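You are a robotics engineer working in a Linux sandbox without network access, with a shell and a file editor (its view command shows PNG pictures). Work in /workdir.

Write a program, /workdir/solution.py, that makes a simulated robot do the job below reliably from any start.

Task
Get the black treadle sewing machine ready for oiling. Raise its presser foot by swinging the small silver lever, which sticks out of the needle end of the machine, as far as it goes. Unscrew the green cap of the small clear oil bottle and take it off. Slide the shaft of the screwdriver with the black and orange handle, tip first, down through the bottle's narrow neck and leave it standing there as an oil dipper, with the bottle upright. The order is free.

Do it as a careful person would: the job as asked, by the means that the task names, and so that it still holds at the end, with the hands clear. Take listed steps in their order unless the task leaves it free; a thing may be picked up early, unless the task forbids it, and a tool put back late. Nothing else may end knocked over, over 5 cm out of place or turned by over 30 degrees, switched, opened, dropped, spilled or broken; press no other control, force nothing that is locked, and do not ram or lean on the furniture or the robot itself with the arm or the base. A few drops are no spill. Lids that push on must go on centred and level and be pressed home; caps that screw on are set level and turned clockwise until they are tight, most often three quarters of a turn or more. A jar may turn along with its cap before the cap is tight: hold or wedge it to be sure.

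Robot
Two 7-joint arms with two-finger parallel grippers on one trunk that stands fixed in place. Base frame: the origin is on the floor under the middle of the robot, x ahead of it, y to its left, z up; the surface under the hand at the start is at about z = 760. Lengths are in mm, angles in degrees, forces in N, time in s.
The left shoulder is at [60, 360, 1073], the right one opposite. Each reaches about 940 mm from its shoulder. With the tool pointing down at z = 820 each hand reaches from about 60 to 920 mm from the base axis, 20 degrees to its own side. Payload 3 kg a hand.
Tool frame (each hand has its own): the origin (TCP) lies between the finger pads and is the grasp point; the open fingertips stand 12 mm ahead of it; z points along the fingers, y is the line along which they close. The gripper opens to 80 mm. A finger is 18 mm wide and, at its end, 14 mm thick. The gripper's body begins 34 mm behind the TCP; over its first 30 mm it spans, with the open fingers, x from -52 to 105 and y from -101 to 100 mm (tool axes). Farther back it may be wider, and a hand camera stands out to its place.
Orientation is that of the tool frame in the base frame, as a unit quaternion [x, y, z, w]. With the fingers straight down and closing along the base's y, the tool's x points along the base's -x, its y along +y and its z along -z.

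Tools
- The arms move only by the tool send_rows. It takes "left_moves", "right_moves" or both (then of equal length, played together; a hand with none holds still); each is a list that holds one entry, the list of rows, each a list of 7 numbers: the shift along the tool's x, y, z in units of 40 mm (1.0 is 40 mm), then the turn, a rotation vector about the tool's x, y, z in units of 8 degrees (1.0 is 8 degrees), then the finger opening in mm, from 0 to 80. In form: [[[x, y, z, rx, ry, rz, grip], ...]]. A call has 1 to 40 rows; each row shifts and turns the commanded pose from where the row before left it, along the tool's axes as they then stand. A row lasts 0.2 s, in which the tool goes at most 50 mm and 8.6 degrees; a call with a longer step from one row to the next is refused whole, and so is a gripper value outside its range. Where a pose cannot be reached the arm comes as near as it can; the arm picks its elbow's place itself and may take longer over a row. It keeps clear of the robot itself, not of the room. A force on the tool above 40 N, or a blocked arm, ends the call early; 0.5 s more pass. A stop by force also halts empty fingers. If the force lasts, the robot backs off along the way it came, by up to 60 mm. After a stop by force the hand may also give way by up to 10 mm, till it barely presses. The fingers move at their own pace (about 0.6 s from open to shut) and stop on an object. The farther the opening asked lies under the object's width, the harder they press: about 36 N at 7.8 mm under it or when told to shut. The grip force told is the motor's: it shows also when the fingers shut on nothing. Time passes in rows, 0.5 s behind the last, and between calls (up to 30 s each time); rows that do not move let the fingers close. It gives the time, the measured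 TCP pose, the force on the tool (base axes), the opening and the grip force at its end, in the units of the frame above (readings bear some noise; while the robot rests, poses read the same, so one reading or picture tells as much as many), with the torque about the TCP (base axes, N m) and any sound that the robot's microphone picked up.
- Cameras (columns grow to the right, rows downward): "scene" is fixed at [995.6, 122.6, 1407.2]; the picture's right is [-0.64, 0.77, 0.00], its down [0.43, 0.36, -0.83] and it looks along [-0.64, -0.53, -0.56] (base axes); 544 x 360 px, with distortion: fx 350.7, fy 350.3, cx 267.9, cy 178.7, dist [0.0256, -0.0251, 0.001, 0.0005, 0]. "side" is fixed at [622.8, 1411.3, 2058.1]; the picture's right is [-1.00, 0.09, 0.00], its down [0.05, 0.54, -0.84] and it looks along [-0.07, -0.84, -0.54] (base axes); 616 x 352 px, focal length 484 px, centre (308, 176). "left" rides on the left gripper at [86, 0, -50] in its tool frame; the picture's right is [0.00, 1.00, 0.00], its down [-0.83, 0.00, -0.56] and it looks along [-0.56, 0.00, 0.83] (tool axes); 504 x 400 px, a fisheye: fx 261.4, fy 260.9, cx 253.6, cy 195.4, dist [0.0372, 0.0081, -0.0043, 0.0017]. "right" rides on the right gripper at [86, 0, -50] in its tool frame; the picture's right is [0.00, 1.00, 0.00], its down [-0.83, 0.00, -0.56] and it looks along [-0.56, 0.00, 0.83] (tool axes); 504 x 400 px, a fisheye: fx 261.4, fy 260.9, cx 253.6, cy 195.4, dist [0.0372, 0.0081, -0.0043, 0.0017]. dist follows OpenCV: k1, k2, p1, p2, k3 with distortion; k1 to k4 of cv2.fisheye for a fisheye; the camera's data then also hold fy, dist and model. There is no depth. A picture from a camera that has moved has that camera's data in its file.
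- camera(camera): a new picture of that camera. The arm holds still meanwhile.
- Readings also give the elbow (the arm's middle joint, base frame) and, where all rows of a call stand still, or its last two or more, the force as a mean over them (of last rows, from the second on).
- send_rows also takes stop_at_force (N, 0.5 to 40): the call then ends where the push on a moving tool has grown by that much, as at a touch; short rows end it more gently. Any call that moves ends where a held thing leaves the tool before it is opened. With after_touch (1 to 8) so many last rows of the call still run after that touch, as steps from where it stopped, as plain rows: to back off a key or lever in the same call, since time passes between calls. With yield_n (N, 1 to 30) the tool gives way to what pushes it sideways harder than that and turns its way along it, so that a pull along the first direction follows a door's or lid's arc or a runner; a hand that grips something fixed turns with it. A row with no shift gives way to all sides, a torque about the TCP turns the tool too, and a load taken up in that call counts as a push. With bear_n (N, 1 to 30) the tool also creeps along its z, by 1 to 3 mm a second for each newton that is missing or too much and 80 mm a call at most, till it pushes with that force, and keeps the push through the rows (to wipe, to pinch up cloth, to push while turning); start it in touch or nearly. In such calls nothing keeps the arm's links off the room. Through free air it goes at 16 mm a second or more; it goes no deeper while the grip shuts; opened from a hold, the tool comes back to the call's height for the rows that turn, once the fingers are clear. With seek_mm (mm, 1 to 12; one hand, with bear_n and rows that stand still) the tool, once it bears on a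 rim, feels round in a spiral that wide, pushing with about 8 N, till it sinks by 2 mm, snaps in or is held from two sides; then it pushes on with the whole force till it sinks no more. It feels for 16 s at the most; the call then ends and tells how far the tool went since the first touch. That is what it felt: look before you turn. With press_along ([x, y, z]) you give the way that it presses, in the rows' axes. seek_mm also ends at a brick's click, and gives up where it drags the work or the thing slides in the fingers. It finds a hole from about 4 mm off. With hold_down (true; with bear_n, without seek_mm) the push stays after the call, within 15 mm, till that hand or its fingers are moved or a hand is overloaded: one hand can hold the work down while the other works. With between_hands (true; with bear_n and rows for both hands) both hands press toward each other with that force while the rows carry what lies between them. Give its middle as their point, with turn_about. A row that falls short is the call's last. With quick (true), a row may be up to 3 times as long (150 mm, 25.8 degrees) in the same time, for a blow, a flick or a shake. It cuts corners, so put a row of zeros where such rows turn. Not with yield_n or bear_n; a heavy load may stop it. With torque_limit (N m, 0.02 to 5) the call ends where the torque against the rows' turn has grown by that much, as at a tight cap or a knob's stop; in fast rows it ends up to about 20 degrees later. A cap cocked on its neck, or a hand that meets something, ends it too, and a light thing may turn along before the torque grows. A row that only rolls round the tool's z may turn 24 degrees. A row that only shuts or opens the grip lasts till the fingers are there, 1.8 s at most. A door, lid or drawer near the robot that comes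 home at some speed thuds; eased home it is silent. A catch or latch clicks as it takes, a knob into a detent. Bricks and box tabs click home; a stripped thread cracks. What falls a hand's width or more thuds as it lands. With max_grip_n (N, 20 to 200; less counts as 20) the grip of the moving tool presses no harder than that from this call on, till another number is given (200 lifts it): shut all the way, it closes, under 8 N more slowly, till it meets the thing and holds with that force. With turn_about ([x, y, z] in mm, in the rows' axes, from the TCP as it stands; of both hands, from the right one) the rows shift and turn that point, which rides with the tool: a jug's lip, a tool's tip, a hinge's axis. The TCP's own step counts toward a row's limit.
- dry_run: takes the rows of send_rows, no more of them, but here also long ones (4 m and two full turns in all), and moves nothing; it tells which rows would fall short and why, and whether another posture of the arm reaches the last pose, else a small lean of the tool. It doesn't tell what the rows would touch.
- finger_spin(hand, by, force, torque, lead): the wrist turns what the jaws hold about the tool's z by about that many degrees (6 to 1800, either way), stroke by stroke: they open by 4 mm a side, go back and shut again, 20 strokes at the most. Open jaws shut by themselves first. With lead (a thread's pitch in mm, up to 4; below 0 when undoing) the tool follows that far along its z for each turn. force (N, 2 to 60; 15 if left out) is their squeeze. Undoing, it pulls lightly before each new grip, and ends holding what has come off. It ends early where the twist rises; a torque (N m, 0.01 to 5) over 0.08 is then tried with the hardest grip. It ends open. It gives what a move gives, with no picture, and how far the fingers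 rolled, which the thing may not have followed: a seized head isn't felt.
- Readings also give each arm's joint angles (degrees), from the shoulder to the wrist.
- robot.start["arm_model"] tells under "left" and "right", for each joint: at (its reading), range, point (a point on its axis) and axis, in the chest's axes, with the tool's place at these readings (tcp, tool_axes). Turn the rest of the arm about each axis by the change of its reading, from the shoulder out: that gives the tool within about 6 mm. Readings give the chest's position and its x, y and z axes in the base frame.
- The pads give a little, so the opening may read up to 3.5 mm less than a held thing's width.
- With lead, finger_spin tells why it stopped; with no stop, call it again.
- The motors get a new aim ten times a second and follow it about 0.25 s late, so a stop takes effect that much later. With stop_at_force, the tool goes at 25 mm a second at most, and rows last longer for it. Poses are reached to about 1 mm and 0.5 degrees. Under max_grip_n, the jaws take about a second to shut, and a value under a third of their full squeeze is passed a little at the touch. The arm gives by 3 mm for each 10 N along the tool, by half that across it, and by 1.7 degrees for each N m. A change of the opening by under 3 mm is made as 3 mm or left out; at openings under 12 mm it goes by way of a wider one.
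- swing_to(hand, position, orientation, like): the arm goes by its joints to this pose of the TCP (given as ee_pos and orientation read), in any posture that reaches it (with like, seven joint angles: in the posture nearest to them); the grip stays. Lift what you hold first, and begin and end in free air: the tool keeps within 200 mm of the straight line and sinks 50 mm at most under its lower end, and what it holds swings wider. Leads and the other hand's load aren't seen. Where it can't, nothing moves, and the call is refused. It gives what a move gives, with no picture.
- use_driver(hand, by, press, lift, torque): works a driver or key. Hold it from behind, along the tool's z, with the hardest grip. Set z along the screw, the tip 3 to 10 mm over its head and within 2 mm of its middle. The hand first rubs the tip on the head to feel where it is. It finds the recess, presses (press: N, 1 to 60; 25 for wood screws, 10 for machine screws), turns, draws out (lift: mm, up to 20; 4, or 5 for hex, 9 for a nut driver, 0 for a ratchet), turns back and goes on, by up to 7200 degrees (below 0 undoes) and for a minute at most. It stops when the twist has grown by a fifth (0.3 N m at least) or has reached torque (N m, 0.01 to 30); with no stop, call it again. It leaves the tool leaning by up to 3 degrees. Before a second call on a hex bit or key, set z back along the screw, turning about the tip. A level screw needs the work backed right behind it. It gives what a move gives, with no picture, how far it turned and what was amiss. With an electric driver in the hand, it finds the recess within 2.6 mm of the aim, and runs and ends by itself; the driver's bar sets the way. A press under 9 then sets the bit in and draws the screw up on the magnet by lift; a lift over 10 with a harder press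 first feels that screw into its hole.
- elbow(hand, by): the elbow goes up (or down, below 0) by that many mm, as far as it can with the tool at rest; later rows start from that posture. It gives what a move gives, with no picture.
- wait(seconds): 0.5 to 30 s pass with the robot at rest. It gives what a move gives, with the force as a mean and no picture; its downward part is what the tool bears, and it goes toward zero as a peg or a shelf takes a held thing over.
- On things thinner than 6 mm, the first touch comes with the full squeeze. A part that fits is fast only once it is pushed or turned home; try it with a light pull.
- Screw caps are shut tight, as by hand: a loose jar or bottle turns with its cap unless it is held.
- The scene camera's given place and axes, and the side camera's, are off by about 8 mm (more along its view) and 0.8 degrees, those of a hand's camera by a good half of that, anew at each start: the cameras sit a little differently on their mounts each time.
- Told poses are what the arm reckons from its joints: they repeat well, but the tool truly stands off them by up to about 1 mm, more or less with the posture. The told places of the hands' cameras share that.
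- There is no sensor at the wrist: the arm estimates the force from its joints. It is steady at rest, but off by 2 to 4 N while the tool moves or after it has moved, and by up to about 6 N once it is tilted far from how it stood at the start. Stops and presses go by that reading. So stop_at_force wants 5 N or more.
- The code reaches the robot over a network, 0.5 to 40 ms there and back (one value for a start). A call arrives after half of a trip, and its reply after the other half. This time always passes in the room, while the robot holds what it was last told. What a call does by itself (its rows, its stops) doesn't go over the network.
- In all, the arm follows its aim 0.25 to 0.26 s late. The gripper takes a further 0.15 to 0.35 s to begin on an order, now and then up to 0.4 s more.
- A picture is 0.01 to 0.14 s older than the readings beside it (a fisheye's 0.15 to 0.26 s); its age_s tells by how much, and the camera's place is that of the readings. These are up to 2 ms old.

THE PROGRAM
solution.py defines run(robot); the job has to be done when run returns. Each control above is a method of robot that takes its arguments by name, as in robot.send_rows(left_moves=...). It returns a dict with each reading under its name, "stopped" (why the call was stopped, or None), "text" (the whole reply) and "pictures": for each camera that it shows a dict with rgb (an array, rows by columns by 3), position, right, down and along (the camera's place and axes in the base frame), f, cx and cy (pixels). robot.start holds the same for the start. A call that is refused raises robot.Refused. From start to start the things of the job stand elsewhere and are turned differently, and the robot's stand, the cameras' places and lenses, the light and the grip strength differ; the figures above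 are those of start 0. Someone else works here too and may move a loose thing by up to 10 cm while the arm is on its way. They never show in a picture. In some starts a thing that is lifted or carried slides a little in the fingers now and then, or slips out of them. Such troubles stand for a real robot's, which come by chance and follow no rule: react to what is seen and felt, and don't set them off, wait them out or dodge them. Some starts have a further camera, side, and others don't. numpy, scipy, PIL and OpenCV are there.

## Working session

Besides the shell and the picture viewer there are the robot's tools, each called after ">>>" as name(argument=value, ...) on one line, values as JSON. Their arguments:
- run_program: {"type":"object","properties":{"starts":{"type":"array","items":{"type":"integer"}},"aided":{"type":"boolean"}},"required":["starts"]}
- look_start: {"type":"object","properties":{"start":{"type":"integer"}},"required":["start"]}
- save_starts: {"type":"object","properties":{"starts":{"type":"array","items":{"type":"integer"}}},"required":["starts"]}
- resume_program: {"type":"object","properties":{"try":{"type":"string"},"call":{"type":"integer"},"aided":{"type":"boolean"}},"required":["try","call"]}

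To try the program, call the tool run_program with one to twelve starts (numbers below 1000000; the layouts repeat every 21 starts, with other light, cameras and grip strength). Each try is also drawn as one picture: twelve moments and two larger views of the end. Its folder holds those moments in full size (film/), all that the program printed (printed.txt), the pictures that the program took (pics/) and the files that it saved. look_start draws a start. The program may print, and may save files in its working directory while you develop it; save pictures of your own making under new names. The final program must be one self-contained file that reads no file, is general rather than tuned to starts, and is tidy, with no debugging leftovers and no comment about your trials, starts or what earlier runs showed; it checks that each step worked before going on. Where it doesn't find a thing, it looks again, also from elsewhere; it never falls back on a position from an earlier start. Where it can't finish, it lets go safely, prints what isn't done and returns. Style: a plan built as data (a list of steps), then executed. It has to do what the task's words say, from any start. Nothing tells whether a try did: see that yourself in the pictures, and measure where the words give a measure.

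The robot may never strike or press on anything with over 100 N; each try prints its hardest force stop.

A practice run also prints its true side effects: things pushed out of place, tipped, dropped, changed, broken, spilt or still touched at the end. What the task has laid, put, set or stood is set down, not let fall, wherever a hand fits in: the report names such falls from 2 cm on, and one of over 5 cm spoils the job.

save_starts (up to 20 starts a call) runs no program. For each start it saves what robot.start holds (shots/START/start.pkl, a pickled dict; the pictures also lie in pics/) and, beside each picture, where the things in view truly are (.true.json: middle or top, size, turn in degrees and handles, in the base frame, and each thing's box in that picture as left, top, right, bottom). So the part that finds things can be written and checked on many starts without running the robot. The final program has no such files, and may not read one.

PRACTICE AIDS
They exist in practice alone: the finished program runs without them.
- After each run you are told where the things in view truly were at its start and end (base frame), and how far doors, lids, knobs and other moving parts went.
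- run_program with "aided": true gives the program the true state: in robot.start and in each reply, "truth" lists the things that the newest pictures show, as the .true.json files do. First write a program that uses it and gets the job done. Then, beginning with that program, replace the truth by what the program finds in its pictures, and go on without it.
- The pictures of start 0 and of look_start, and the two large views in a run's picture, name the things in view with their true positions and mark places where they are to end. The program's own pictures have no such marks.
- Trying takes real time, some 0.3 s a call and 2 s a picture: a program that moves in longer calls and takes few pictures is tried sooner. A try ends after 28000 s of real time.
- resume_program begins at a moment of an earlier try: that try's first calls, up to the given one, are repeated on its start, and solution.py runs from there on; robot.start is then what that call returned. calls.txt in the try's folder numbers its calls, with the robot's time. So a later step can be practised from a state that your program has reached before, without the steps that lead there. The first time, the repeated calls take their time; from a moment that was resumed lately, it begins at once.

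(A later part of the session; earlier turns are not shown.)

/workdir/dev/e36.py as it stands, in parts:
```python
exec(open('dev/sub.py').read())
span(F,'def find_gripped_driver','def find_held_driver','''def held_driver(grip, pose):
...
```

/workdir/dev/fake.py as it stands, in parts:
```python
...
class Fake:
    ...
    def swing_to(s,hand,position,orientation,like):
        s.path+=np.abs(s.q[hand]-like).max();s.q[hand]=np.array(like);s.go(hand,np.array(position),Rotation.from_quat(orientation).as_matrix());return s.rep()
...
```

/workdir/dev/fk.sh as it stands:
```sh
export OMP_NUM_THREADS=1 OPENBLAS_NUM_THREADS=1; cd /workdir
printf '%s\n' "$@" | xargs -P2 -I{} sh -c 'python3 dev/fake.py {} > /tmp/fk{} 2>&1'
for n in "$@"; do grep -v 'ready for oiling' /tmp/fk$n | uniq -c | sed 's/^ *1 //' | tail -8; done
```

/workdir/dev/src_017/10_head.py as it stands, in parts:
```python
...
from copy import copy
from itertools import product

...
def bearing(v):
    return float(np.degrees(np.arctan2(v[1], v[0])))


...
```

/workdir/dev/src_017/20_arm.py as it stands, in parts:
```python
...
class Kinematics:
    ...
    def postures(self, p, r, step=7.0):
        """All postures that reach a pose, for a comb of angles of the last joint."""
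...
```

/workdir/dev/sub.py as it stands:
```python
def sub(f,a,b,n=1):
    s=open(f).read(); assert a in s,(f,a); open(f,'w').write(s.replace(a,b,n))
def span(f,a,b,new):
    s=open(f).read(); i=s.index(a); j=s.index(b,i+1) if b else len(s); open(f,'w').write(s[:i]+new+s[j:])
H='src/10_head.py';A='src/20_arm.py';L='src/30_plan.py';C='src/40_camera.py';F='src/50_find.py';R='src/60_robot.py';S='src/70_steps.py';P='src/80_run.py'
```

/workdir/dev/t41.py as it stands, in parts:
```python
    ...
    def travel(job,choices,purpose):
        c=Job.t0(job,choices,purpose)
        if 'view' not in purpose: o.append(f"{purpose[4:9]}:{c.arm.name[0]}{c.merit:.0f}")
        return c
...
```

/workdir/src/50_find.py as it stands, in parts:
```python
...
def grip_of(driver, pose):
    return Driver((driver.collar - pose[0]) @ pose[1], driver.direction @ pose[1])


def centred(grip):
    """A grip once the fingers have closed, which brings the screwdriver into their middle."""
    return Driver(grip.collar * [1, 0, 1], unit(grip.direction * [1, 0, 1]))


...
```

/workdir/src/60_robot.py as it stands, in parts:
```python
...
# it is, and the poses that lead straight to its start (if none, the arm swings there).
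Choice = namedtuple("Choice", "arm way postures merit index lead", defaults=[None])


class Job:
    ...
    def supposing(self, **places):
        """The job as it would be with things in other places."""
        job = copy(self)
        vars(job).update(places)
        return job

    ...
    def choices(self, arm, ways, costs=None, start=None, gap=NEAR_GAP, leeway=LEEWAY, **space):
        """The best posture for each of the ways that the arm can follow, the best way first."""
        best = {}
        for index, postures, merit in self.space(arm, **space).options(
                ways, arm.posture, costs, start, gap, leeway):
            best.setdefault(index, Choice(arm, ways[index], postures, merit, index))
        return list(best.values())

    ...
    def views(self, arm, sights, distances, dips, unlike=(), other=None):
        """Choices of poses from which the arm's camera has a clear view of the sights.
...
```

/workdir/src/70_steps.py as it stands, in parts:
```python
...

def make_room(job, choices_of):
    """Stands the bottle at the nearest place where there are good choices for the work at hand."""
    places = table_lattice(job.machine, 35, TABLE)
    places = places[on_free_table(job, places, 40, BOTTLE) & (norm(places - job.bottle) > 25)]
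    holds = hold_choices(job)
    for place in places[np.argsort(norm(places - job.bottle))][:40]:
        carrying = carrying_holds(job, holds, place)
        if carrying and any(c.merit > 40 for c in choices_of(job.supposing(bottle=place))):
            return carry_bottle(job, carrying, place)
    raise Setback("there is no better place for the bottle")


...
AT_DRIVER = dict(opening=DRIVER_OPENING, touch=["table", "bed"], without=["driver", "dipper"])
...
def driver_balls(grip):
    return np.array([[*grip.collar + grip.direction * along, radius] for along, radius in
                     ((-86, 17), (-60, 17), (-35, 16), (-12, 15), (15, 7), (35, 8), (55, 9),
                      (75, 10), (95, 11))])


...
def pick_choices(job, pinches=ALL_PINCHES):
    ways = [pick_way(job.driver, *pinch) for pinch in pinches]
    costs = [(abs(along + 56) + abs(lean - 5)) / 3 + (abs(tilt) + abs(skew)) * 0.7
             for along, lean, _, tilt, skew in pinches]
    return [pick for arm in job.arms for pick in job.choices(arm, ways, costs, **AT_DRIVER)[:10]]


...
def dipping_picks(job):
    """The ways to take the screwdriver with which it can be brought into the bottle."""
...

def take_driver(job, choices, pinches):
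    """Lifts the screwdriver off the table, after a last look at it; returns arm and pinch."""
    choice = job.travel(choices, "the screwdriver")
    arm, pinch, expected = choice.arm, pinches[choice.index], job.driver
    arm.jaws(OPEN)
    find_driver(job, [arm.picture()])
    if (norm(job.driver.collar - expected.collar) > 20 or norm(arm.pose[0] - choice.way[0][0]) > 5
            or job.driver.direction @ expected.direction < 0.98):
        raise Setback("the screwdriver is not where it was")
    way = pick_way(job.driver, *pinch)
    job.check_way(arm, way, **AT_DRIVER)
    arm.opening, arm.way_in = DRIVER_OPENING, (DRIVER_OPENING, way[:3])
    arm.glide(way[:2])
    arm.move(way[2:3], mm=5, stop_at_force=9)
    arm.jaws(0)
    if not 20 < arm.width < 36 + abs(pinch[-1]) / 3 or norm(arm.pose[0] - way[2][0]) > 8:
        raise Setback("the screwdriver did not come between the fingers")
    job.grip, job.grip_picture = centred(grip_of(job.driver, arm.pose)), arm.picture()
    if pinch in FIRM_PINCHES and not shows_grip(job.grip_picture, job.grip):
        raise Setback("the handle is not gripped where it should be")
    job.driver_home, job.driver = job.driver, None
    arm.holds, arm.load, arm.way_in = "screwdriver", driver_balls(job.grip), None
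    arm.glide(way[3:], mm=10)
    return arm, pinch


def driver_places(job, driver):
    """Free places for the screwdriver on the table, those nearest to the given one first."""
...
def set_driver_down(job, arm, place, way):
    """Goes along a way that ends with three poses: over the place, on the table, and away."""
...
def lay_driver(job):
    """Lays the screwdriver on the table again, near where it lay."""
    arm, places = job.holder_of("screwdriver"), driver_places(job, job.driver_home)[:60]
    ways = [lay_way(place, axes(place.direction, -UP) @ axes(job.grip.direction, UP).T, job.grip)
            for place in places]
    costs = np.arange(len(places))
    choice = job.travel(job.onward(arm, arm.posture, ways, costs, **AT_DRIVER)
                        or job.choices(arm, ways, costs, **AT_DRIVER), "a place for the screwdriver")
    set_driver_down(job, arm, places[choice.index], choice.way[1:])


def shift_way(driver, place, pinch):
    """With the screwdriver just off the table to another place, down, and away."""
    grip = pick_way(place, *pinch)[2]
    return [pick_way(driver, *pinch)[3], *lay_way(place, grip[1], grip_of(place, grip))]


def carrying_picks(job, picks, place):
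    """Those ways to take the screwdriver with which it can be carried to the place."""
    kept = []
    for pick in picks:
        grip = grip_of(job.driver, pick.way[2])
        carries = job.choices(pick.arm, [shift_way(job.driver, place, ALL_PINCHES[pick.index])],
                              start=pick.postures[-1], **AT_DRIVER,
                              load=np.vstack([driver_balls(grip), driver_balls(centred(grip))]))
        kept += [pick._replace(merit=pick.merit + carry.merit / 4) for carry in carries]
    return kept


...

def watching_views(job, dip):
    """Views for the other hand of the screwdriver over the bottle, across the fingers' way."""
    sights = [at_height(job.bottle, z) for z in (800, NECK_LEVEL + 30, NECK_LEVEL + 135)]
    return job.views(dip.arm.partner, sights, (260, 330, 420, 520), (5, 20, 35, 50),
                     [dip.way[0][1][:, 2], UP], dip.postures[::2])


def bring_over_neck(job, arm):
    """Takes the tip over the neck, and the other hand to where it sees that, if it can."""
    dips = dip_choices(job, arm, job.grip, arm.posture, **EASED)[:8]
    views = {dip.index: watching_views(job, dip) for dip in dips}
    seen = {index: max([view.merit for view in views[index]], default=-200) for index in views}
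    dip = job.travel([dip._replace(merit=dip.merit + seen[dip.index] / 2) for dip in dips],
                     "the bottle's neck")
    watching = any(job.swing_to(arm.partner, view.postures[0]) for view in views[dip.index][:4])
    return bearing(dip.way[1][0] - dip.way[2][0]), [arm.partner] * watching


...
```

```bash
cd /workdir && python3 - <<'E'
exec(open('dev/sub.py').read())
sub(H,'from itertools import product','from itertools import islice, product')
span(S,'def carrying_picks(','def watching_views(','''def shifting_picks(job, places):
    """The ways to take the screwdriver to the first of the places that it can be carried to."""
    picks, kept = pick_choices(job), []
    for place in places:
        for pick in picks:
            grip = grip_of(job.driver, pick.way[2])
            carries = job.choices(pick.arm, [shift_way(job.driver, place, pick.key)], **AT_DRIVER,
                                  load=np.vstack([driver_balls(grip), driver_balls(centred(grip))]),
                                  start=pick.postures[-1])
            kept += [pick._replace(merit=pick.merit + carry.merit / 4) for carry in carries]
        if kept:
            return kept, place
    return [], None


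def shift_driver(job, choices_of):
    """Lays the screwdriver where there are good choices for the work at hand."""
    places = list(islice((place for place in driver_places(job, job.driver)
                          if best_merit(choices_of(job.supposing(driver=place))) > GOOD), 24))
    picks, place = shifting_picks(job, places)
    if not picks:
        make_room(job, lambda job: shifting_picks(job, places)[0], 0)
        picks, place = shifting_picks(job, places)
    arm, pinch = take_driver(job, picks)
    set_driver_down(job, arm, place, shift_way(job.driver_home, place, pinch)[1:])


def pick_driver(job):
    """Takes the screwdriver so that it can be brought into the bottle, or else shifts it."""
    picks = dipping_picks(job)
    if picks:
        take_driver(job, picks)
    else:
        shift_driver(job, dipping_picks)


''')
sub(S,'def take_driver(job, choices, pinches):','def take_driver(job, choices):')
sub(S,'choice.arm, pinches[choice.index], job.driver','choice.arm, choice.key, job.driver')
sub(S,'''    return [pick for arm in job.arms for pick in job.choices(arm, ways, costs, **AT_DRIVER)[:10]]''','''    return [pick._replace(key=pinches[pick.key])
            for arm in job.arms for pick in job.choices(arm, ways, costs, **AT_DRIVER)[:10]]''')
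sub(S,'def make_room(job, choices_of):','def make_room(job, choices_of, least=GOOD):')
sub(S,'any(c.merit > 40 for c in choices_of(job.supposing(bottle=place))):','best_merit(choices_of(job.supposing(bottle=place))) > least:')
sub(S,'places[choice.index]','places[choice.key]')
span(S,'    views = {dip.index','    return bearing(dip.way','''    views = {dip.key: watching_views(job, dip) for dip in dips}
    dip = job.travel([dip._replace(merit=dip.merit + best_merit(views[dip.key]) / 2) for dip in dips],
                     "the bottle's neck")
    watching = any(job.swing_to(arm.partner, view.postures[0]) for view in views[dip.key][:4])
''')
sub(R,'''Choice = namedtuple("Choice", "arm way postures merit index lead", defaults=[None])
''','''Choice = namedtuple("Choice", "arm way postures merit key lead", defaults=[None])
GOOD = 40           # the merit of a way with room to spare


def best_merit(choices):
    return max([choice.merit for choice in choices], default=-200)
''')
s=open(R).read();open(R,'w').write(s.replace('choice.index','choice.key'))
E
grep -n '\.index' src/*.py; export OMP_NUM_THREADS=1 OPENBLAS_NUM_THREADS=1; (python3 dev/t41.py $(sed -n '1~2p' /tmp/failed) > /tmp/o1 2>&1 &  python3 dev/t41.py $(sed -n '2~2p' /tmp/failed) > /tmp/o2 2>&1; wait); cat /tmp/o1 /tmp/o2 | cut -c1-190
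```

```text
Still running in the background as job /tmp/bash_jobs.1000/3ffad7a93280 (pid 6720).
```

```bash
cd /workdir && sh dev/fk.sh $(seq 0 20) | cut -c1-200
```

```text
0 lever:r73/289 bottl:l68/12 cap:r46/4 ace f:r75>121 screw:r89/10 bottl:r105>4 W d253,a75,p15 calls 115 pics 14 deg 1366 t 21
1 lever:l56/18 bottl:r70/15 cap:l61/8 ace f:l67>18 screw:l63/1 bottl:l110>3 W d259,a85,p0 calls 108 pics 14 deg 1106 t 19
2 lever:l64/272 bottl:l79/16 cap:r61/8 ace f:r52>8 screw:r89/17 bottl:r117>4 W d259,a85,p0 calls 103 pics 14 deg 1044 t 20
3 bottl:r47/27 lever:r42/27 bottl:l78/34 cap:r60/8 ace f:r88>23 screw:l95/19 bottl:l115>4 W d253,a85,p15 calls 128 pics 16 deg 1318 t 39
4 lever:r65/476 bottl:l61/8 cap:r46/4 ace f:r51>26 screw:l84/18 bottl:l110>4 W d248,a180,p31 calls 109 pics 14 deg 1282 t 22
5 lever:l63/339 bottl:r82/24 cap:l58/12 ace f:l90>178 screw:r93/20 bottl:r121>8 W d253,a105,p15 calls 99 pics 14 deg 1042 t 39
6 lever:r67/449 bottl:r57/13 bottl:l75/13 cap:r55/4 ace f:r67>48 bottl:r51/12 screw:r86/10 bottl:r102>3 W d259,a70,p0 calls 141 pics 19 deg 1514 t 45
7 lever:r66/798 bottl:l64/6 cap:r48/2 ace f:r44/3 screw:l95/20 bottl:l115>3 W d259,a70,p0 calls 103 pics 14 deg 1235 t 32
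8 lever:r67/676 bottl:l81/15 cap:r60/8 ace f:r67>80 screw:r94/18 bottl:r114>5 W d259,a75,p0 calls 109 pics 14 deg 1281 t 29
9 lever:l64/305 bottl:r83/20 cap:l59/8 ace f:l88>129 screw:l38/1 bottl:l88/6 W d259,a95,p0 calls 107 pics 14 deg 1289 t 33
10 lever:r51/46 bottl:l75/13 cap:r61/8 ace f:r74>23 screw:l91/16 bottl:l111>3 W d253,a85,p15 calls 107 pics 14 deg 1084 t 18
11 lever:l62/801 bottl:r56/11 bottl:l76/9 cap:r61/8 ace f:r74>44 bottl:r55/9 screw:r93/20 bottl:r116>6 W d259,a75,p0 calls 145 pics 19 deg 1733 t 43
12 lever:r65/351 bottl:l71/14 cap:r51/4 ace f:r79>144 screw:r31/3 bottl:r57>2 W d259,a70,p0 calls 119 pics 14 deg 1613 t 22
13 lever:r32/13 bottl:r87/46 cap:l57/8 ace f:l97>45 screw:l28/3 screw:l47/6 bottl:l103>3 W d259,a75,p0 calls 120 pics 16 deg 1191 t 58
14 lever:r64/809 bottl:l73/10 cap:r52/2 ace f:r84>64 screw:r88/20 bottl:r110>3 W d259,a75,p0 calls 112 pics 14 deg 1355 t 31
15 lever:r65/604 bottl:r69/15 cap:l44/1 ace f:l87>160 screw:l94/10 bottl:l119>4 W d253,a90,p15 calls 96 pics 14 deg 726 t 37
16 lever:r63/448 bottl:l83/18 cap:r62/8 ace f:r61>25 screw:l45/4 bottl:l85/6 W d259,a70,p0 calls 107 pics 14 deg 1270 t 29
17 lever:l70/146 bottl:r75/12 cap:l62/4 ace f:l91>152 screw:l85/10 bottl:l114>5 W d253,a95,p15 calls 96 pics 14 deg 905 t 23
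18 lever:r64/597 bottl:l61/5 cap:r54/2 ace f:r50>10 screw:l90/20 bottl:l111>3 W d259,a75,p0 calls 102 pics 14 deg 1062 t 30
19 lever:r58/118 bottl:r63/6 cap:l48/4 ace f:l89>36 screw:l91/20 bottl:l121>8 W d253,a105,p15 calls 100 pics 14 deg 1032 t 34
20 lever:l70/337 bottl:r92/38 cap:l62/8 ace f:l78>113 screw:l92/9 bottl:l117>3 W d253,a110,p15 calls 98 pics 14 deg 883 t 28
```

```bash
cd /workdir; cat /tmp/o1 /tmp/o2 | cut -c1-210; ps aux | grep t41 | head -4 | cut -c1-150
```

```text
OK   1 d 0 b[-143.  210.] d[-92. 395.] 152 lever:l56 bottl:r70 cap:l61 ace f:l59 screw:l63 screw:l69 bottl:l108 moved 0 t 33 
OK   17 d 0 b[-140.  129.] d[-65. 230.] 25 lever:l69 bottl:r75 cap:l62 ace f:l94 screw:l41 screw:l78 bottl:l105 moved 0 t 33 
OK   1 d 1 b[-143.  210.] d[-91. 268.] 152 lever:l56 bottl:r70 cap:l61 ace f:l79 screw:l56 screw:l66 bottl:l101 moved 0 t 32 
OK   17 d 1 b[-140.  129.] d[-57. 237.] 25 lever:l69 bottl:r75 cap:l62 ace f:l94 screw:l56 screw:l47 bottl:l93 moved 0 t 36 
OK   13 b 1 b[-130.  250.] d[-61. 276.] 91 lever:r51 bottl:r82 cap:l55 ace f:l92 bottl:r55 screw:l33 bottl:l42 screw:l63 bottl:l99 moved 0 t 48 
OK   6 d 2 b[-153.  -11.] d[-59. 239.] -149 lever:r67 bottl:r57 bottl:l75 cap:r55 ace f:r87 bottl:r51 screw:r70 screw:r69 bottl:r97 moved 0 t 44 
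OK   1 d 3 b[-143.  210.] d[-129.  389.] 152 lever:l56 bottl:r70 cap:l61 ace f:l57 screw:l56 bottl:l121 moved 0 t 13 
FAIL 13 d 4 b[-182.  225.] d[ 10. 297.] 91 lever:r35 bottl:r85 cap:l57 ace f:l95 moved 0 t 842 ['pick up the screwdriver: there is no better place for the bottle']
OK   16 b 4 b[-181.  169.] d[-108.  250.] 134 lever:l62 bottl:l86 cap:r61 ace f:r80 screw:l42 screw:r56 bottl:r84 moved 0 t 51 
OK   13 b 5 b[-229.  268.] d[-61. 276.] 91 lever:r50 bottl:r94 cap:l61 ace f:l97 screw:l29 screw:l58 bottl:l105 moved 0 t 38 
OK   13 d 0 b[-182.  225.] d[  1. 312.] 91 lever:r32 bottl:r87 cap:l57 ace f:l97 screw:l9 screw:l47 bottl:l105 moved 0 t 36 
OK   19 b 0 b[-170.  344.] d[-235.  305.] -90 lever:r64 bottl:r66 cap:l49 ace f:l94 screw:r53 screw:r60 bottl:r110 moved 0 t 47 
OK   13 d 1 b[-182.  225.] d[ -9. 301.] 91 lever:r32 bottl:r87 cap:l57 ace f:l97 screw:l8 screw:l58 bottl:l79 moved 0 t 34 
OK   19 d 1 b[-162.  292.] d[-211.  253.] -90 lever:r58 bottl:r42 cap:l48 ace f:l92 screw:r51 screw:r94 bottl:r120 moved 0 t 44 
OK   1 d 2 b[-143.  210.] d[-68. 272.] 152 lever:l56 bottl:r70 cap:l61 ace f:l79 screw:l64 screw:l65 bottl:l101 moved 0 t 30 
OK   14 d 2 b[-239.    3.] d[-61. 400.] 2 lever:r64 bottl:l73 cap:r52 ace f:r84 screw:l73 screw:l72 bottl:l95 moved 0 t 69 
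OK   17 d 3 b[-140.  129.] d[-43. 254.] 25 lever:l68 bottl:r75 cap:l62 ace f:l94 screw:l62 screw:l79 bottl:l102 moved 0 t 35 
OK   13 b 4 b[-129.  236.] d[-61. 276.] 91 lever:r37 bottl:r79 cap:l52 ace f:l90 screw:l20 screw:r66 bottl:r103 moved 0 t 34 
OK   1 d 5 b[-143.  210.] d[-140.  405.] 152 lever:l56 bottl:r70 cap:l61 ace f:l69 screw:l73 screw:l87 bottl:l113 moved 0 t 30 
agent     7002  0.0  0.0   4320  2640 ?        S    21:01   0:00 grep t41
```

```bash
cd /workdir && wc -l src/*.py && ls runs | tail -5 && cat dev/build.sh && cat /tmp/bash_jobs.1000/3ffad7a93280/stdout | tail -20; ps aux | grep python | head
```

```text
   85 src/10_head.py
  130 src/20_arm.py
  186 src/30_plan.py
  115 src/40_camera.py
  270 src/50_find.py
  315 src/60_robot.py
  618 src/70_steps.py
   73 src/80_run.py
 1792 total
017_start18
017_start19
017_start20
017_start9
018_start20
cd /workdir; cat src/*.py > solution.py
[ -n "$1" ] && sed "s/__TRUTH__/$1/" dev/hook.py >> solution.py
python3 -c "import ast;ast.parse(open('solution.py').read())"; wc -l solution.py
OK   1 d 0 b[-143.  210.] d[-92. 395.] 152 lever:l56 bottl:r70 cap:l61 ace f:l59 screw:l63 screw:l69 bottl:l108 moved 0 t 33 
OK   17 d 0 b[-140.  129.] d[-65. 230.] 25 lever:l69 bottl:r75 cap:l62 ace f:l94 screw:l41 screw:l78 bottl:l105 moved 0 t 33 
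OK   1 d 1 b[-143.  210.] d[-91. 268.] 152 lever:l56 bottl:r70 cap:l61 ace f:l79 screw:l56 screw:l66 bottl:l101 moved 0 t 32 
OK   17 d 1 b[-140.  129.] d[-57. 237.] 25 lever:l69 bottl:r75 cap:l62 ace f:l94 screw:l56 screw:l47 bottl:l93 moved 0 t 36 
OK   13 b 1 b[-130.  250.] d[-61. 276.] 91 lever:r51 bottl:r82 cap:l55 ace f:l92 bottl:r55 screw:l33 bottl:l42 screw:l63 bottl:l99 moved 0 t 48 
OK   6 d 2 b[-153.  -11.] d[-59. 239.] -149 lever:r67 bottl:r57 bottl:l75 cap:r55 ace f:r87 bottl:r51 screw:r70 screw:r69 bottl:r97 moved 0 t 44 
OK   1 d 3 b[-143.  210.] d[-129.  389.] 152 lever:l56 bottl:r70 cap:l61 ace f:l57 screw:l56 bottl:l121 moved 0 t 13 
FAIL 13 d 4 b[-182.  225.] d[ 10. 297.] 91 lever:r35 bottl:r85 cap:l57 ace f:l95 moved 0 t 842 ['pick up the screwdriver: there is no better place for the bottle']
OK   16 b 4 b[-181.  169.] d[-108.  250.] 134 lever:l62 bottl:l86 cap:r61 ace f:r80 screw:l42 screw:r56 bottl:r84 moved 0 t 51 
OK   13 b 5 b[-229.  268.] d[-61. 276.] 91 lever:r50 bottl:r94 cap:l61 ace f:l97 screw:l29 screw:l58 bottl:l105 moved 0 t 38 
OK   13 d 0 b[-182.  225.] d[  1. 312.] 91 lever:r32 bottl:r87 cap:l57 ace f:l97 screw:l9 screw:l47 bottl:l105 moved 0 t 36 
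OK   19 b 0 b[-170.  344.] d[-235.  305.] -90 lever:r64 bottl:r66 cap:l49 ace f:l94 screw:r53 screw:r60 bottl:r110 moved 0 t 47 
OK   13 d 1 b[-182.  225.] d[ -9. 301.] 91 lever:r32 bottl:r87 cap:l57 ace f:l97 screw:l8 screw:l58 bottl:l79 moved 0 t 34 
OK   19 d 1 b[-162.  292.] d[-211.  253.] -90 lever:r58 bottl:r42 cap:l48 ace f:l92 screw:r51 screw:r94 bottl:r120 moved 0 t 44 
OK   1 d 2 b[-143.  210.] d[-68. 272.] 152 lever:l56 bottl:r70 cap:l61 ace f:l79 screw:l64 screw:l65 bottl:l101 moved 0 t 30 
OK   14 d 2 b[-239.    3.] d[-61. 400.] 2 lever:r64 bottl:l73 cap:r52 ace f:r84 screw:l73 screw:l72 bottl:l95 moved 0 t 69 
OK   17 d 3 b[-140.  129.] d[-43. 254.] 25 lever:l68 bottl:r75 cap:l62 ace f:l94 screw:l62 screw:l79 bottl:l102 moved 0 t 35 
OK   13 b 4 b[-129.  236.] d[-61. 276.] 91 lever:r37 bottl:r79 cap:l52 ace f:l90 screw:l20 screw:r66 bottl:r103 moved 0 t 34 
OK   1 d 5 b[-143.  210.] d[-140.  405.] 152 lever:l56 bottl:r70 cap:l61 ace f:l69 screw:l73 screw:l87 bottl:l113 moved 0 t 30 
agent     7029  0.0  0.0   4320  2636 ?        S    21:01   0:00 grep python
```

```bash
cd /workdir && cat src/10_head.py src/20_arm.py src/30_plan.py
```

```text
"""Gets the treadle sewing machine ready for oiling.

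The job is a list of steps (PLAN, at the end of the file), each with an action and a test that
tells whether it is done. Things are found in the pictures of the hand cameras, and every motion
is tried on a model of the arms and the work place before it is sent.

Lengths are in mm, angles in degrees, forces in N. A pose is a pair (position, rotation matrix).
"""
from collections import namedtuple
from contextlib import suppress
from copy import copy
from itertools import islice, product

import cv2
import numpy as np
from scipy.spatial.transform import Rotation


class Setback(Exception):
    """A step did not go as planned and has to be tried again."""


# ---------------------------------------------------------------------------------------------
# Geometry
# ---------------------------------------------------------------------------------------------

X, Y, UP = np.eye(3)
TABLE = 760.0


def norm(v):
    return np.linalg.norm(v, axis=-1)


def unit(v):
    v = np.asarray(v, float)
    return v / (norm(v)[..., None] + 1e-12)


def turn(axis, angle):
    return Rotation.from_rotvec(unit(axis) * angle, degrees=True).as_matrix()


def heading(angle):
    a = np.radians(angle)
    return np.stack([np.cos(a), np.sin(a), np.zeros_like(a)], -1)


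def bearing(v):
    return float(np.degrees(np.arctan2(v[1], v[0])))


def at_height(point, z):
    return np.array([point[0], point[1], z], float)


def axes(z, x):
    """The rotation whose z axis is z and whose x axis lies nearest to x."""
    z = unit(z)
    x = unit(x - z * (x @ z))
    return np.column_stack([x, np.cross(z, x), z])


def aim(azimuth, pitch, roll=0.0):
    """Fingers along the azimuth and down by the pitch; at roll 0 the camera is on top."""
    return turn(UP, azimuth) @ turn(Y, pitch) @ axes(X, UP) @ turn(UP, roll)


def twist(first, second):
    """The rotation vector that leads from the first rotation to the second, in the first's axes."""
    return Rotation.from_matrix(np.swapaxes(first, -1, -2) @ second).as_rotvec(degrees=True)


def subdivide(ways, mm, degrees):
    """Positions and rotations in short steps along ways that have equally many poses."""
    p = np.array([[pose[0] for pose in way] for way in ways], float)
    r = np.array([[pose[1] for pose in way] for way in ways], float)
    points, rotations = [p[:, 0]], [r[:, 0]]
    for k in range(p.shape[1] - 1):
        shift, roll = p[:, k + 1] - p[:, k], twist(r[:, k], r[:, k + 1])
        count = int(np.ceil(max(norm(shift).max() / mm, norm(roll).max() / degrees, 1e-6)))
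        for share in np.arange(1, count + 1) / count:
            points.append(p[:, k] + shift * share)
            rotations.append(r[:, k] @ Rotation.from_rotvec(roll * share, degrees=True).as_matrix())
    return np.stack(points, 1), np.stack(rotations, 1)


# ---------------------------------------------------------------------------------------------
# The arms: kinematics and a body made of balls
# ---------------------------------------------------------------------------------------------

# From joint to joint with all angles at zero; the joints turn about z and y by turns.
LINKS = np.array([[0, 0, 0], [0, 0, 0], [0, 0, 316], [82.5, 0, 0], [-82.5, 0, 384], [0, 0, 0],
                  [-88, 0, 107], [0, 0, 100]], float)
# link, x, y, z, radius
ARM_BALLS = np.array([
    [1, 0, 0, 140, 62], [2, 0, 0, -90, 62], [2, 40, 20, -35, 60], [2, 82, 55, 0, 58],
    [3, 0, -55, 0, 58], [3, -45, -20, 35, 60], [3, -82, 0, 75, 60],
    [4, 0, 0, -250, 60], [4, 0, 20, -200, 55], [4, 0, 60, -155, 45], [4, 0, 80, -105, 42],
    [4, 0, 85, -55, 46], [4, 0, 80, 0, 55], [4, 0, 25, 0, 57],
    [5, 0, 0, 0, 56], [5, -45, 0, -15, 50], [5, -88, 0, -38, 48], [5, -88, 0, 5, 46],
    [5, -88, 0, 45, 46]], float)
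# x, y, z, radius in the tool's frame: palm, back of the hand, wrist, camera, box opposite it
HAND_BALLS = np.array(
    [[0, y, -56, 23] for y in (-80, -48, -16, 16, 48, 80)]
    + [[0, y, -45, 14] for y in (-90, 90)] + [[0, y, -78, 32] for y in (-72, -36, 0, 36, 72)]
    + [[0, 0, -125, 46], [0, 65, -122, 28], [0, -65, -122, 28]]
    + [[93, 0, -62, 22], [58, 0, -80, 13], [-39, 0, -52, 16], [-39, 0, -68, 16]], float)
FINGERTIP = 12.0
OPEN = 80.0
LENS = np.array([86.0, 0.0, -50.0]), axes(np.array([-0.5625, 0.0, 0.8268]), X)
NO_LOAD = np.zeros((0, 4))


def finger_balls(opening):
    return np.array([[0, side * (opening / 2 + y), z, r] for side in (-1, 1)
                     for y, z, r in ((7, 2, 11), (13, -14, 12), (15, -28, 13))], float)


def about_y(a):
    c, s, o = np.cos(a), np.sin(a), np.zeros_like(a)
    return np.stack([c, o, s, o, o + 1, o, -s, o, c], -1).reshape(a.shape + (3, 3))


def about_z(a):
    c, s, o = np.cos(a), np.sin(a), np.zeros_like(a)
    return np.stack([c, -s, o, s, c, o, o, o, o + 1], -1).reshape(a.shape + (3, 3))


class Kinematics:
    """One arm's model. Postures q are arrays of shape (n, 7)."""

    def __init__(self, name, start):
        model = start["arm_model"][name]
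        self.name = name
        self.limits = np.array(model["range"], float)
        self.shoulder = np.array(start["chest position"], float) + model["point"][0]
        self.sign = np.where(np.arange(7) % 2, 1.0, np.sign(model["axis"][0][2]))

    def links(self, q):
        """Origins and axes of the seven links and of the tool."""
        a = np.radians(q * self.sign)
        p, r = np.tile(self.shoulder, (len(q), 1)), np.tile(np.eye(3), (len(q), 1, 1))
        origins, frames = [], []
        for j, link in enumerate(LINKS):
            p = p + r @ link
            if j < 7:
                r = r @ (about_y if j % 2 else about_z)(a[:, j])
            origins.append(p)
            frames.append(r)
        return np.stack(origins, 1), np.stack(frames, 1)

    def tool(self, q):
        origins, frames = self.links(q)
        return origins[:, 7], frames[:, 7]

    def leeway(self, q):
        """How far the joints are from their limits and the elbow from being stretched."""
        return np.minimum(np.minimum(q - self.limits[:, 0], self.limits[:, 1] - q).min(1),
                          q[:, 3] - 27)

    def postures(self, p, r, step=7.0):
        """All postures that reach a pose, for a comb of angles of the last joint."""
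        q7 = np.arange(*self.limits[6], step)
        r6 = r @ about_z(-np.radians(q7 * self.sign[6]))
        wrist = p - r @ LINKS[7] - r6 @ LINKS[6] - self.shoulder
        upper, fore = LINKS[2] + LINKS[3], LINKS[4]
        found = []
        with np.errstate(invalid="ignore"):
            bend = (norm(wrist) ** 2 - upper @ upper - fore @ fore) / (2 * norm(upper) * norm(fore))
            q4 = np.arccos(bend) + np.arctan2(upper[0], upper[2]) - np.arctan2(fore[0], fore[2])
            v = about_y(-q4) @ upper + fore
            w = np.einsum("nji,nj->ni", r6, wrist)
            first = np.arcsin(-w[:, 1] / v[:, 0])
            for q5, s in product((first, np.pi - first), (1, -1)):
                q6 = np.arctan2(v[:, 0] * np.cos(q5), v[:, 2]) - np.arctan2(w[:, 0], w[:, 2])
                m = r6 @ about_y(-q6) @ about_z(-q5) @ about_y(-q4)
                q = np.column_stack([np.arctan2(s * m[:, 1, 2], s * m[:, 0, 2]),
                                     s * np.arccos(np.clip(m[:, 2, 2], -1, 1)),
                                     np.arctan2(s * m[:, 2, 1], -s * m[:, 2, 0]), q4, q5, q6])
                found.append(np.column_stack([(np.degrees(q) * self.sign[:6] + 180) % 360 - 180, q7]))
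            q = np.concatenate(found)
            return q[self.leeway(q) > 0]

    def follow(self, q, p, r):
        """The postures after a short move of the tool to p and r, with the least joint motion."""
        for _ in range(2):
            origins, frames = self.links(q)
            spin = np.stack([frames[:, j, :, 1 if j % 2 else 2] * self.sign[j] for j in range(7)], 1)
            jacobian = np.concatenate([np.cross(spin, origins[:, 7:] - origins[:, :7]) / 300, spin], 2)
            error = np.concatenate([(p - origins[:, 7]) / 300,
                                    np.cross(frames[:, 7], r, axis=1).sum(2) / 2], 1)
            gram = jacobian.transpose(0, 2, 1) @ jacobian + 1e-5 * np.eye(6)
            q = q + np.degrees(jacobian @ np.linalg.solve(gram, error[..., None]))[..., 0]
        return q

    def balls(self, q):
        """Centres of the arm's balls, and the tool's pose."""
        origins, frames = self.links(q)
        link = ARM_BALLS[:, 0].astype(int)
        offsets = ARM_BALLS[:, 1:4] * [1, self.sign[0], 1]
        centres = origins[:, link] + np.einsum("nbij,bj->nbi", frames[:, link], offsets)
        return centres, origins[:, 7], frames[:, 7]


def carried(balls, p, r):
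    """Centres of balls that ride with the tool."""
    return p[:, None] + balls[:, :3] @ r.transpose(0, 2, 1)


def ball_gap(first, first_radii, second, second_radii):
    """The least gap between two sets of balls, for each posture."""
    squared = ((first ** 2).sum(-1)[:, :, None] + (second ** 2).sum(-1)[:, None]
               - 2 * first @ second.transpose(0, 2, 1))
    return (np.sqrt(np.maximum(squared, 0)) - first_radii[:, None] - second_radii).min((1, 2))


# ---------------------------------------------------------------------------------------------
# Free space and motion planning
# ---------------------------------------------------------------------------------------------

# An upright prism with rounded edges: a rectangle (centre, half sides, yaw) grown by a radius.
Solid = namedtuple("Solid", "name centre half radius low high yaw")
# A way that an arm can go: which of the offered ways, its postures from end to end, its merit.
Option = namedtuple("Option", "index postures merit")


def block(name, x, y, z, radius=0.0):
    half = np.array([np.ptp(x), np.ptp(y)]) / 2 - radius
    return Solid(name, np.array([np.mean(x), np.mean(y), 0]), half, radius, z[0], z[1], 0.0)


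def column(name, centre, radius, low, high):
    return Solid(name, at_height(centre, 0), np.zeros(2), radius, low, high, 0.0)


# The room that the arms keep out of, in the machine's frame: the origin is under the middle of
# its bed, x points to its back and y to its needle end.
TABLE_TOP = ((-275, 210), (-365, 620))
KEEP_OUT = [
    block("table", *TABLE_TOP, (0, TABLE)),
    block("bed", (-94, 84), (-194, 183), (TABLE, 764)),
    block("bobbin", (-88, -42), (-33, 13), (TABLE, 780)),
    block("head", (-26, 37), (92, 149), (853, 977), 10),
    block("needle", (-14, 24), (105, 135), (TABLE, 1008)),
    block("tension", (-50, -10), (103, 135), (877, 909), 12),
    block("take-up", (-42, -20), (88, 114), (935, 962), 8),
    block("lever", (-50, 30), (149, 168), (825, 895)),
    block("arm", (-25, 45), (-180, 95), (895, 1005)),
    block("pillar", (-52, 55), (-180, -75), (TABLE, 970)),
    block("wheel", (-70, 90), (-235, -175), (TABLE, 1000)),
    column("jar", (-197, -165), 70, TABLE, 1018),
    column("rags", (98, 238), 63, TABLE, 815),
    column("rags", (98, 238), 52, 815, 836),
    block("bundle", (-138, 140), (446, 600), (TABLE, 808), 55),
    block("bundle", (-135, 135), (476, 570), (808, 840), 45),
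    block("boxes", (92, 260), (-365, 140), (TABLE, 900)),
    block("patterns", (140, 260), (140, 620), (TABLE, 870)),
    block("wall", (125, 600), (-1500, 1500), (980, 2500)),
    block("laundry", (-1500, 600), (1120, 1500), (0, 2500)),
    block("laundry", (-1500, -950), (500, 1500), (1340, 2500)),
    block("laundry", (-1500, 600), (-1500, 1500), (1640, 2500)),
]
ROBOT_STAND = [block("stand", (-290, 170), (-570, 570), (0, 745)),
               column("stand", (-160, 0), 45, 745, 1750)]
ARM_PAD = 12.0      # extra gap that the links keep, since their posture is less sure than the tool's
NEAR_GAP = 4.0      # least gap of a planned working motion
FREE_GAP = 22.0     # least gap on the way between two of them
LEEWAY = 13.0       # least distance of the joints from their limits
EASED = dict(gap=0.0, leeway=8.0)   # for a motion that the step before has reckoned with


def solid_gaps(solids, centres, radii):
    """Gaps of shape (postures, balls, solids)."""
    table = np.array([[*s.centre[:2], *s.half, s.radius, (s.low + s.high) / 2, (s.high - s.low) / 2,
                       *heading(s.yaw)[:2]] for s in solids], np.float32)
    cx, cy, hx, hy, radius, cz, hz, cos, sin = table.T
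    centres = centres.astype(np.float32)
    dx, dy = centres[..., :1] - cx, centres[..., 1:2] - cy
    u, v = np.abs(dx * cos + dy * sin) - hx, np.abs(dy * cos - dx * sin) - hy
    flat = np.sqrt(np.maximum(u, 0) ** 2 + np.maximum(v, 0) ** 2) - radius
    tall = np.abs(centres[..., 2:] - cz) - hz
    outside = np.sqrt(np.maximum(flat, 0) ** 2 + np.maximum(tall, 0) ** 2)
    return outside + np.minimum(np.maximum(flat, tall), 0) - radii.astype(np.float32)[:, None]


def trunk(arm):
    """The column that bears an arm, and its shoulder."""
    return [column("trunk", arm.shoulder, 85, 745, 1000),
            column("trunk", arm.shoulder, 135, 1000, 1140)]


class Space:
    """What one arm has to keep clear of. Fingers and load may meet the solids named in touch."""

    def __init__(self, arm, solids, other, opening, load=NO_LOAD, touch=()):
        self.arm, self.solids = arm, solids
        self.other_centres, self.other_radii = other
        self.hand = np.vstack([HAND_BALLS, finger_balls(opening), load])
        self.free_pairs = np.outer(np.arange(len(self.hand)) >= len(HAND_BALLS),
                                   [s.name in touch for s in solids])
        self.trunk = trunk(arm)

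    def hand_gap(self, p, r):
        centres, radii = carried(self.hand, p, r), self.hand[:, 3]
        gaps = np.where(self.free_pairs, np.inf, solid_gaps(self.solids, centres, radii))
        return np.minimum(gaps.min((1, 2)), self.other_gap(centres, radii))

    def other_gap(self, centres, radii):
        return ball_gap(centres, radii, self.other_centres[None], self.other_radii)

    def link_gap(self, q):
        centres, p, r = self.arm.balls(q)
        radii = ARM_BALLS[:, 4] + ARM_PAD
        hand, hand_radii = carried(self.hand, p, r), self.hand[:, 3]
        return np.min([
            solid_gaps(self.solids, centres, radii).min((1, 2)),
            self.other_gap(centres, radii),
            solid_gaps(self.trunk, centres[:, 8:], radii[8:]).min((1, 2)),
            solid_gaps(self.trunk, hand, hand_radii).min((1, 2)),
            ball_gap(hand, hand_radii, centres[:, :11], radii[:11]) + 20], axis=0)

    def gap(self, q):
        return np.minimum(self.link_gap(q), self.hand_gap(*self.arm.tool(q)))

    def options(self, ways, near=None, costs=None, start=None, gap=NEAR_GAP, leeway=LEEWAY):
        """The ways that the arm can follow, with the postures to do so, the best first.

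        Postures close to `near` are preferred; with `start`, only that first posture is tried.
        """
        p, r = subdivide(ways, 25, 12)
        hand = np.min([self.hand_gap(p[:, t], r[:, t]) for t in range(p.shape[1])], axis=0)
        seeds = [(i, start[None] if start is not None else self.arm.postures(p[i, 0], r[i, 0]))
                 for i in np.flatnonzero(hand >= gap)]
        index = np.array([i for i, q in seeds for _ in q], int)
        if not len(index):
            return []
        trail = np.concatenate([q for _, q in seeds])[:, None]
        least, slack = np.full((2, len(index)), np.inf)
        for t in range(p.shape[1]):
            q = self.arm.follow(trail[:, -1], p[index, t], r[index, t])
            slack = np.minimum(slack, self.arm.leeway(q))
            keep = ((slack >= leeway) & (np.abs(q - trail[:, -1]).max(1) < 22)
                    & (norm(self.arm.tool(q)[0] - p[index, t]) < 1))
            if keep.any():
                least[keep] = np.minimum(least[keep], self.link_gap(q[keep]))
            keep &= least >= gap
            if not keep.any():
                return []
            trail = np.concatenate([trail, q[:, None]], 1)[keep]
            index, least, slack = index[keep], least[keep], slack[keep]
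        merit = (np.interp(hand[index], (0, 10, 30), (0, 25, 35)) + np.minimum(least, 50) / 2
                 + np.interp(slack, (10, 22, 35), (0, 18, 24)))
        if near is not None:
            merit -= norm(trail[:, 0] - near) / 12
        if costs is not None:
            merit -= np.asarray(costs)[index]
        return [Option(index[k], trail[k, 1:], merit[k]) for k in np.argsort(-merit)]

    def route(self, start, goal, rng):
        """Postures that lead from start to goal by straight joint motions, or None."""
        ends = np.array([start, goal])
        end_gaps = self.gap(ends)

        def free(a, b):
            q = np.linspace(a, b, int(np.abs(b - a).max() / 2.5) + 2)
            from_ends = np.abs(q[:, None] - ends).max(2)
            return bool((self.gap(q) >= np.minimum((end_gaps - 3 + from_ends).min(1), FREE_GAP)).all())

        if free(start, goal):
            return [start, goal]
        low = np.maximum(ends.min(0) - 70, self.arm.limits[:, 0] + 8)
        high = np.minimum(ends.max(0) + 70, self.arm.limits[:, 1] - 8)
        trees = [[[start]], [[goal]]]
        for k in range(1500):
            grown, other = trees[k % 2], trees[1 - k % 2]
            target = rng.uniform(low, high)
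            branch = min(grown, key=lambda path: norm(path[-1] - target))
            q = branch[-1] + unit(target - branch[-1]) * min(45, norm(target - branch[-1]))
            if not free(branch[-1], q):
                continue
            grown.append(branch + [q])
            meeting = min(other, key=lambda path: norm(path[-1] - q))
            if free(q, meeting[-1]):
                path = grown[-1] + meeting[::-1]
                return self.shortened(path[::-1] if k % 2 else path, free, rng)
        return None

    @staticmethod
    def shortened(path, free, rng):
        for _ in range(40):
            if len(path) > 2:
                i, j = np.sort(rng.choice(len(path) - 1, 2, replace=False))
                a, b = (path[k] + (path[k + 1] - path[k]) * rng.random() for k in (i, j))
                if free(a, b):
                    path = path[:i + 1] + [a, b] + path[j + 1:]
        kept, i = [path[0]], 0
        while i < len(path) - 1:
            i = next(j for j in range(len(path) - 1, i, -1) if j == i + 1 or free(path[i], path[j]))
            kept.append(path[i])
        return kept
```

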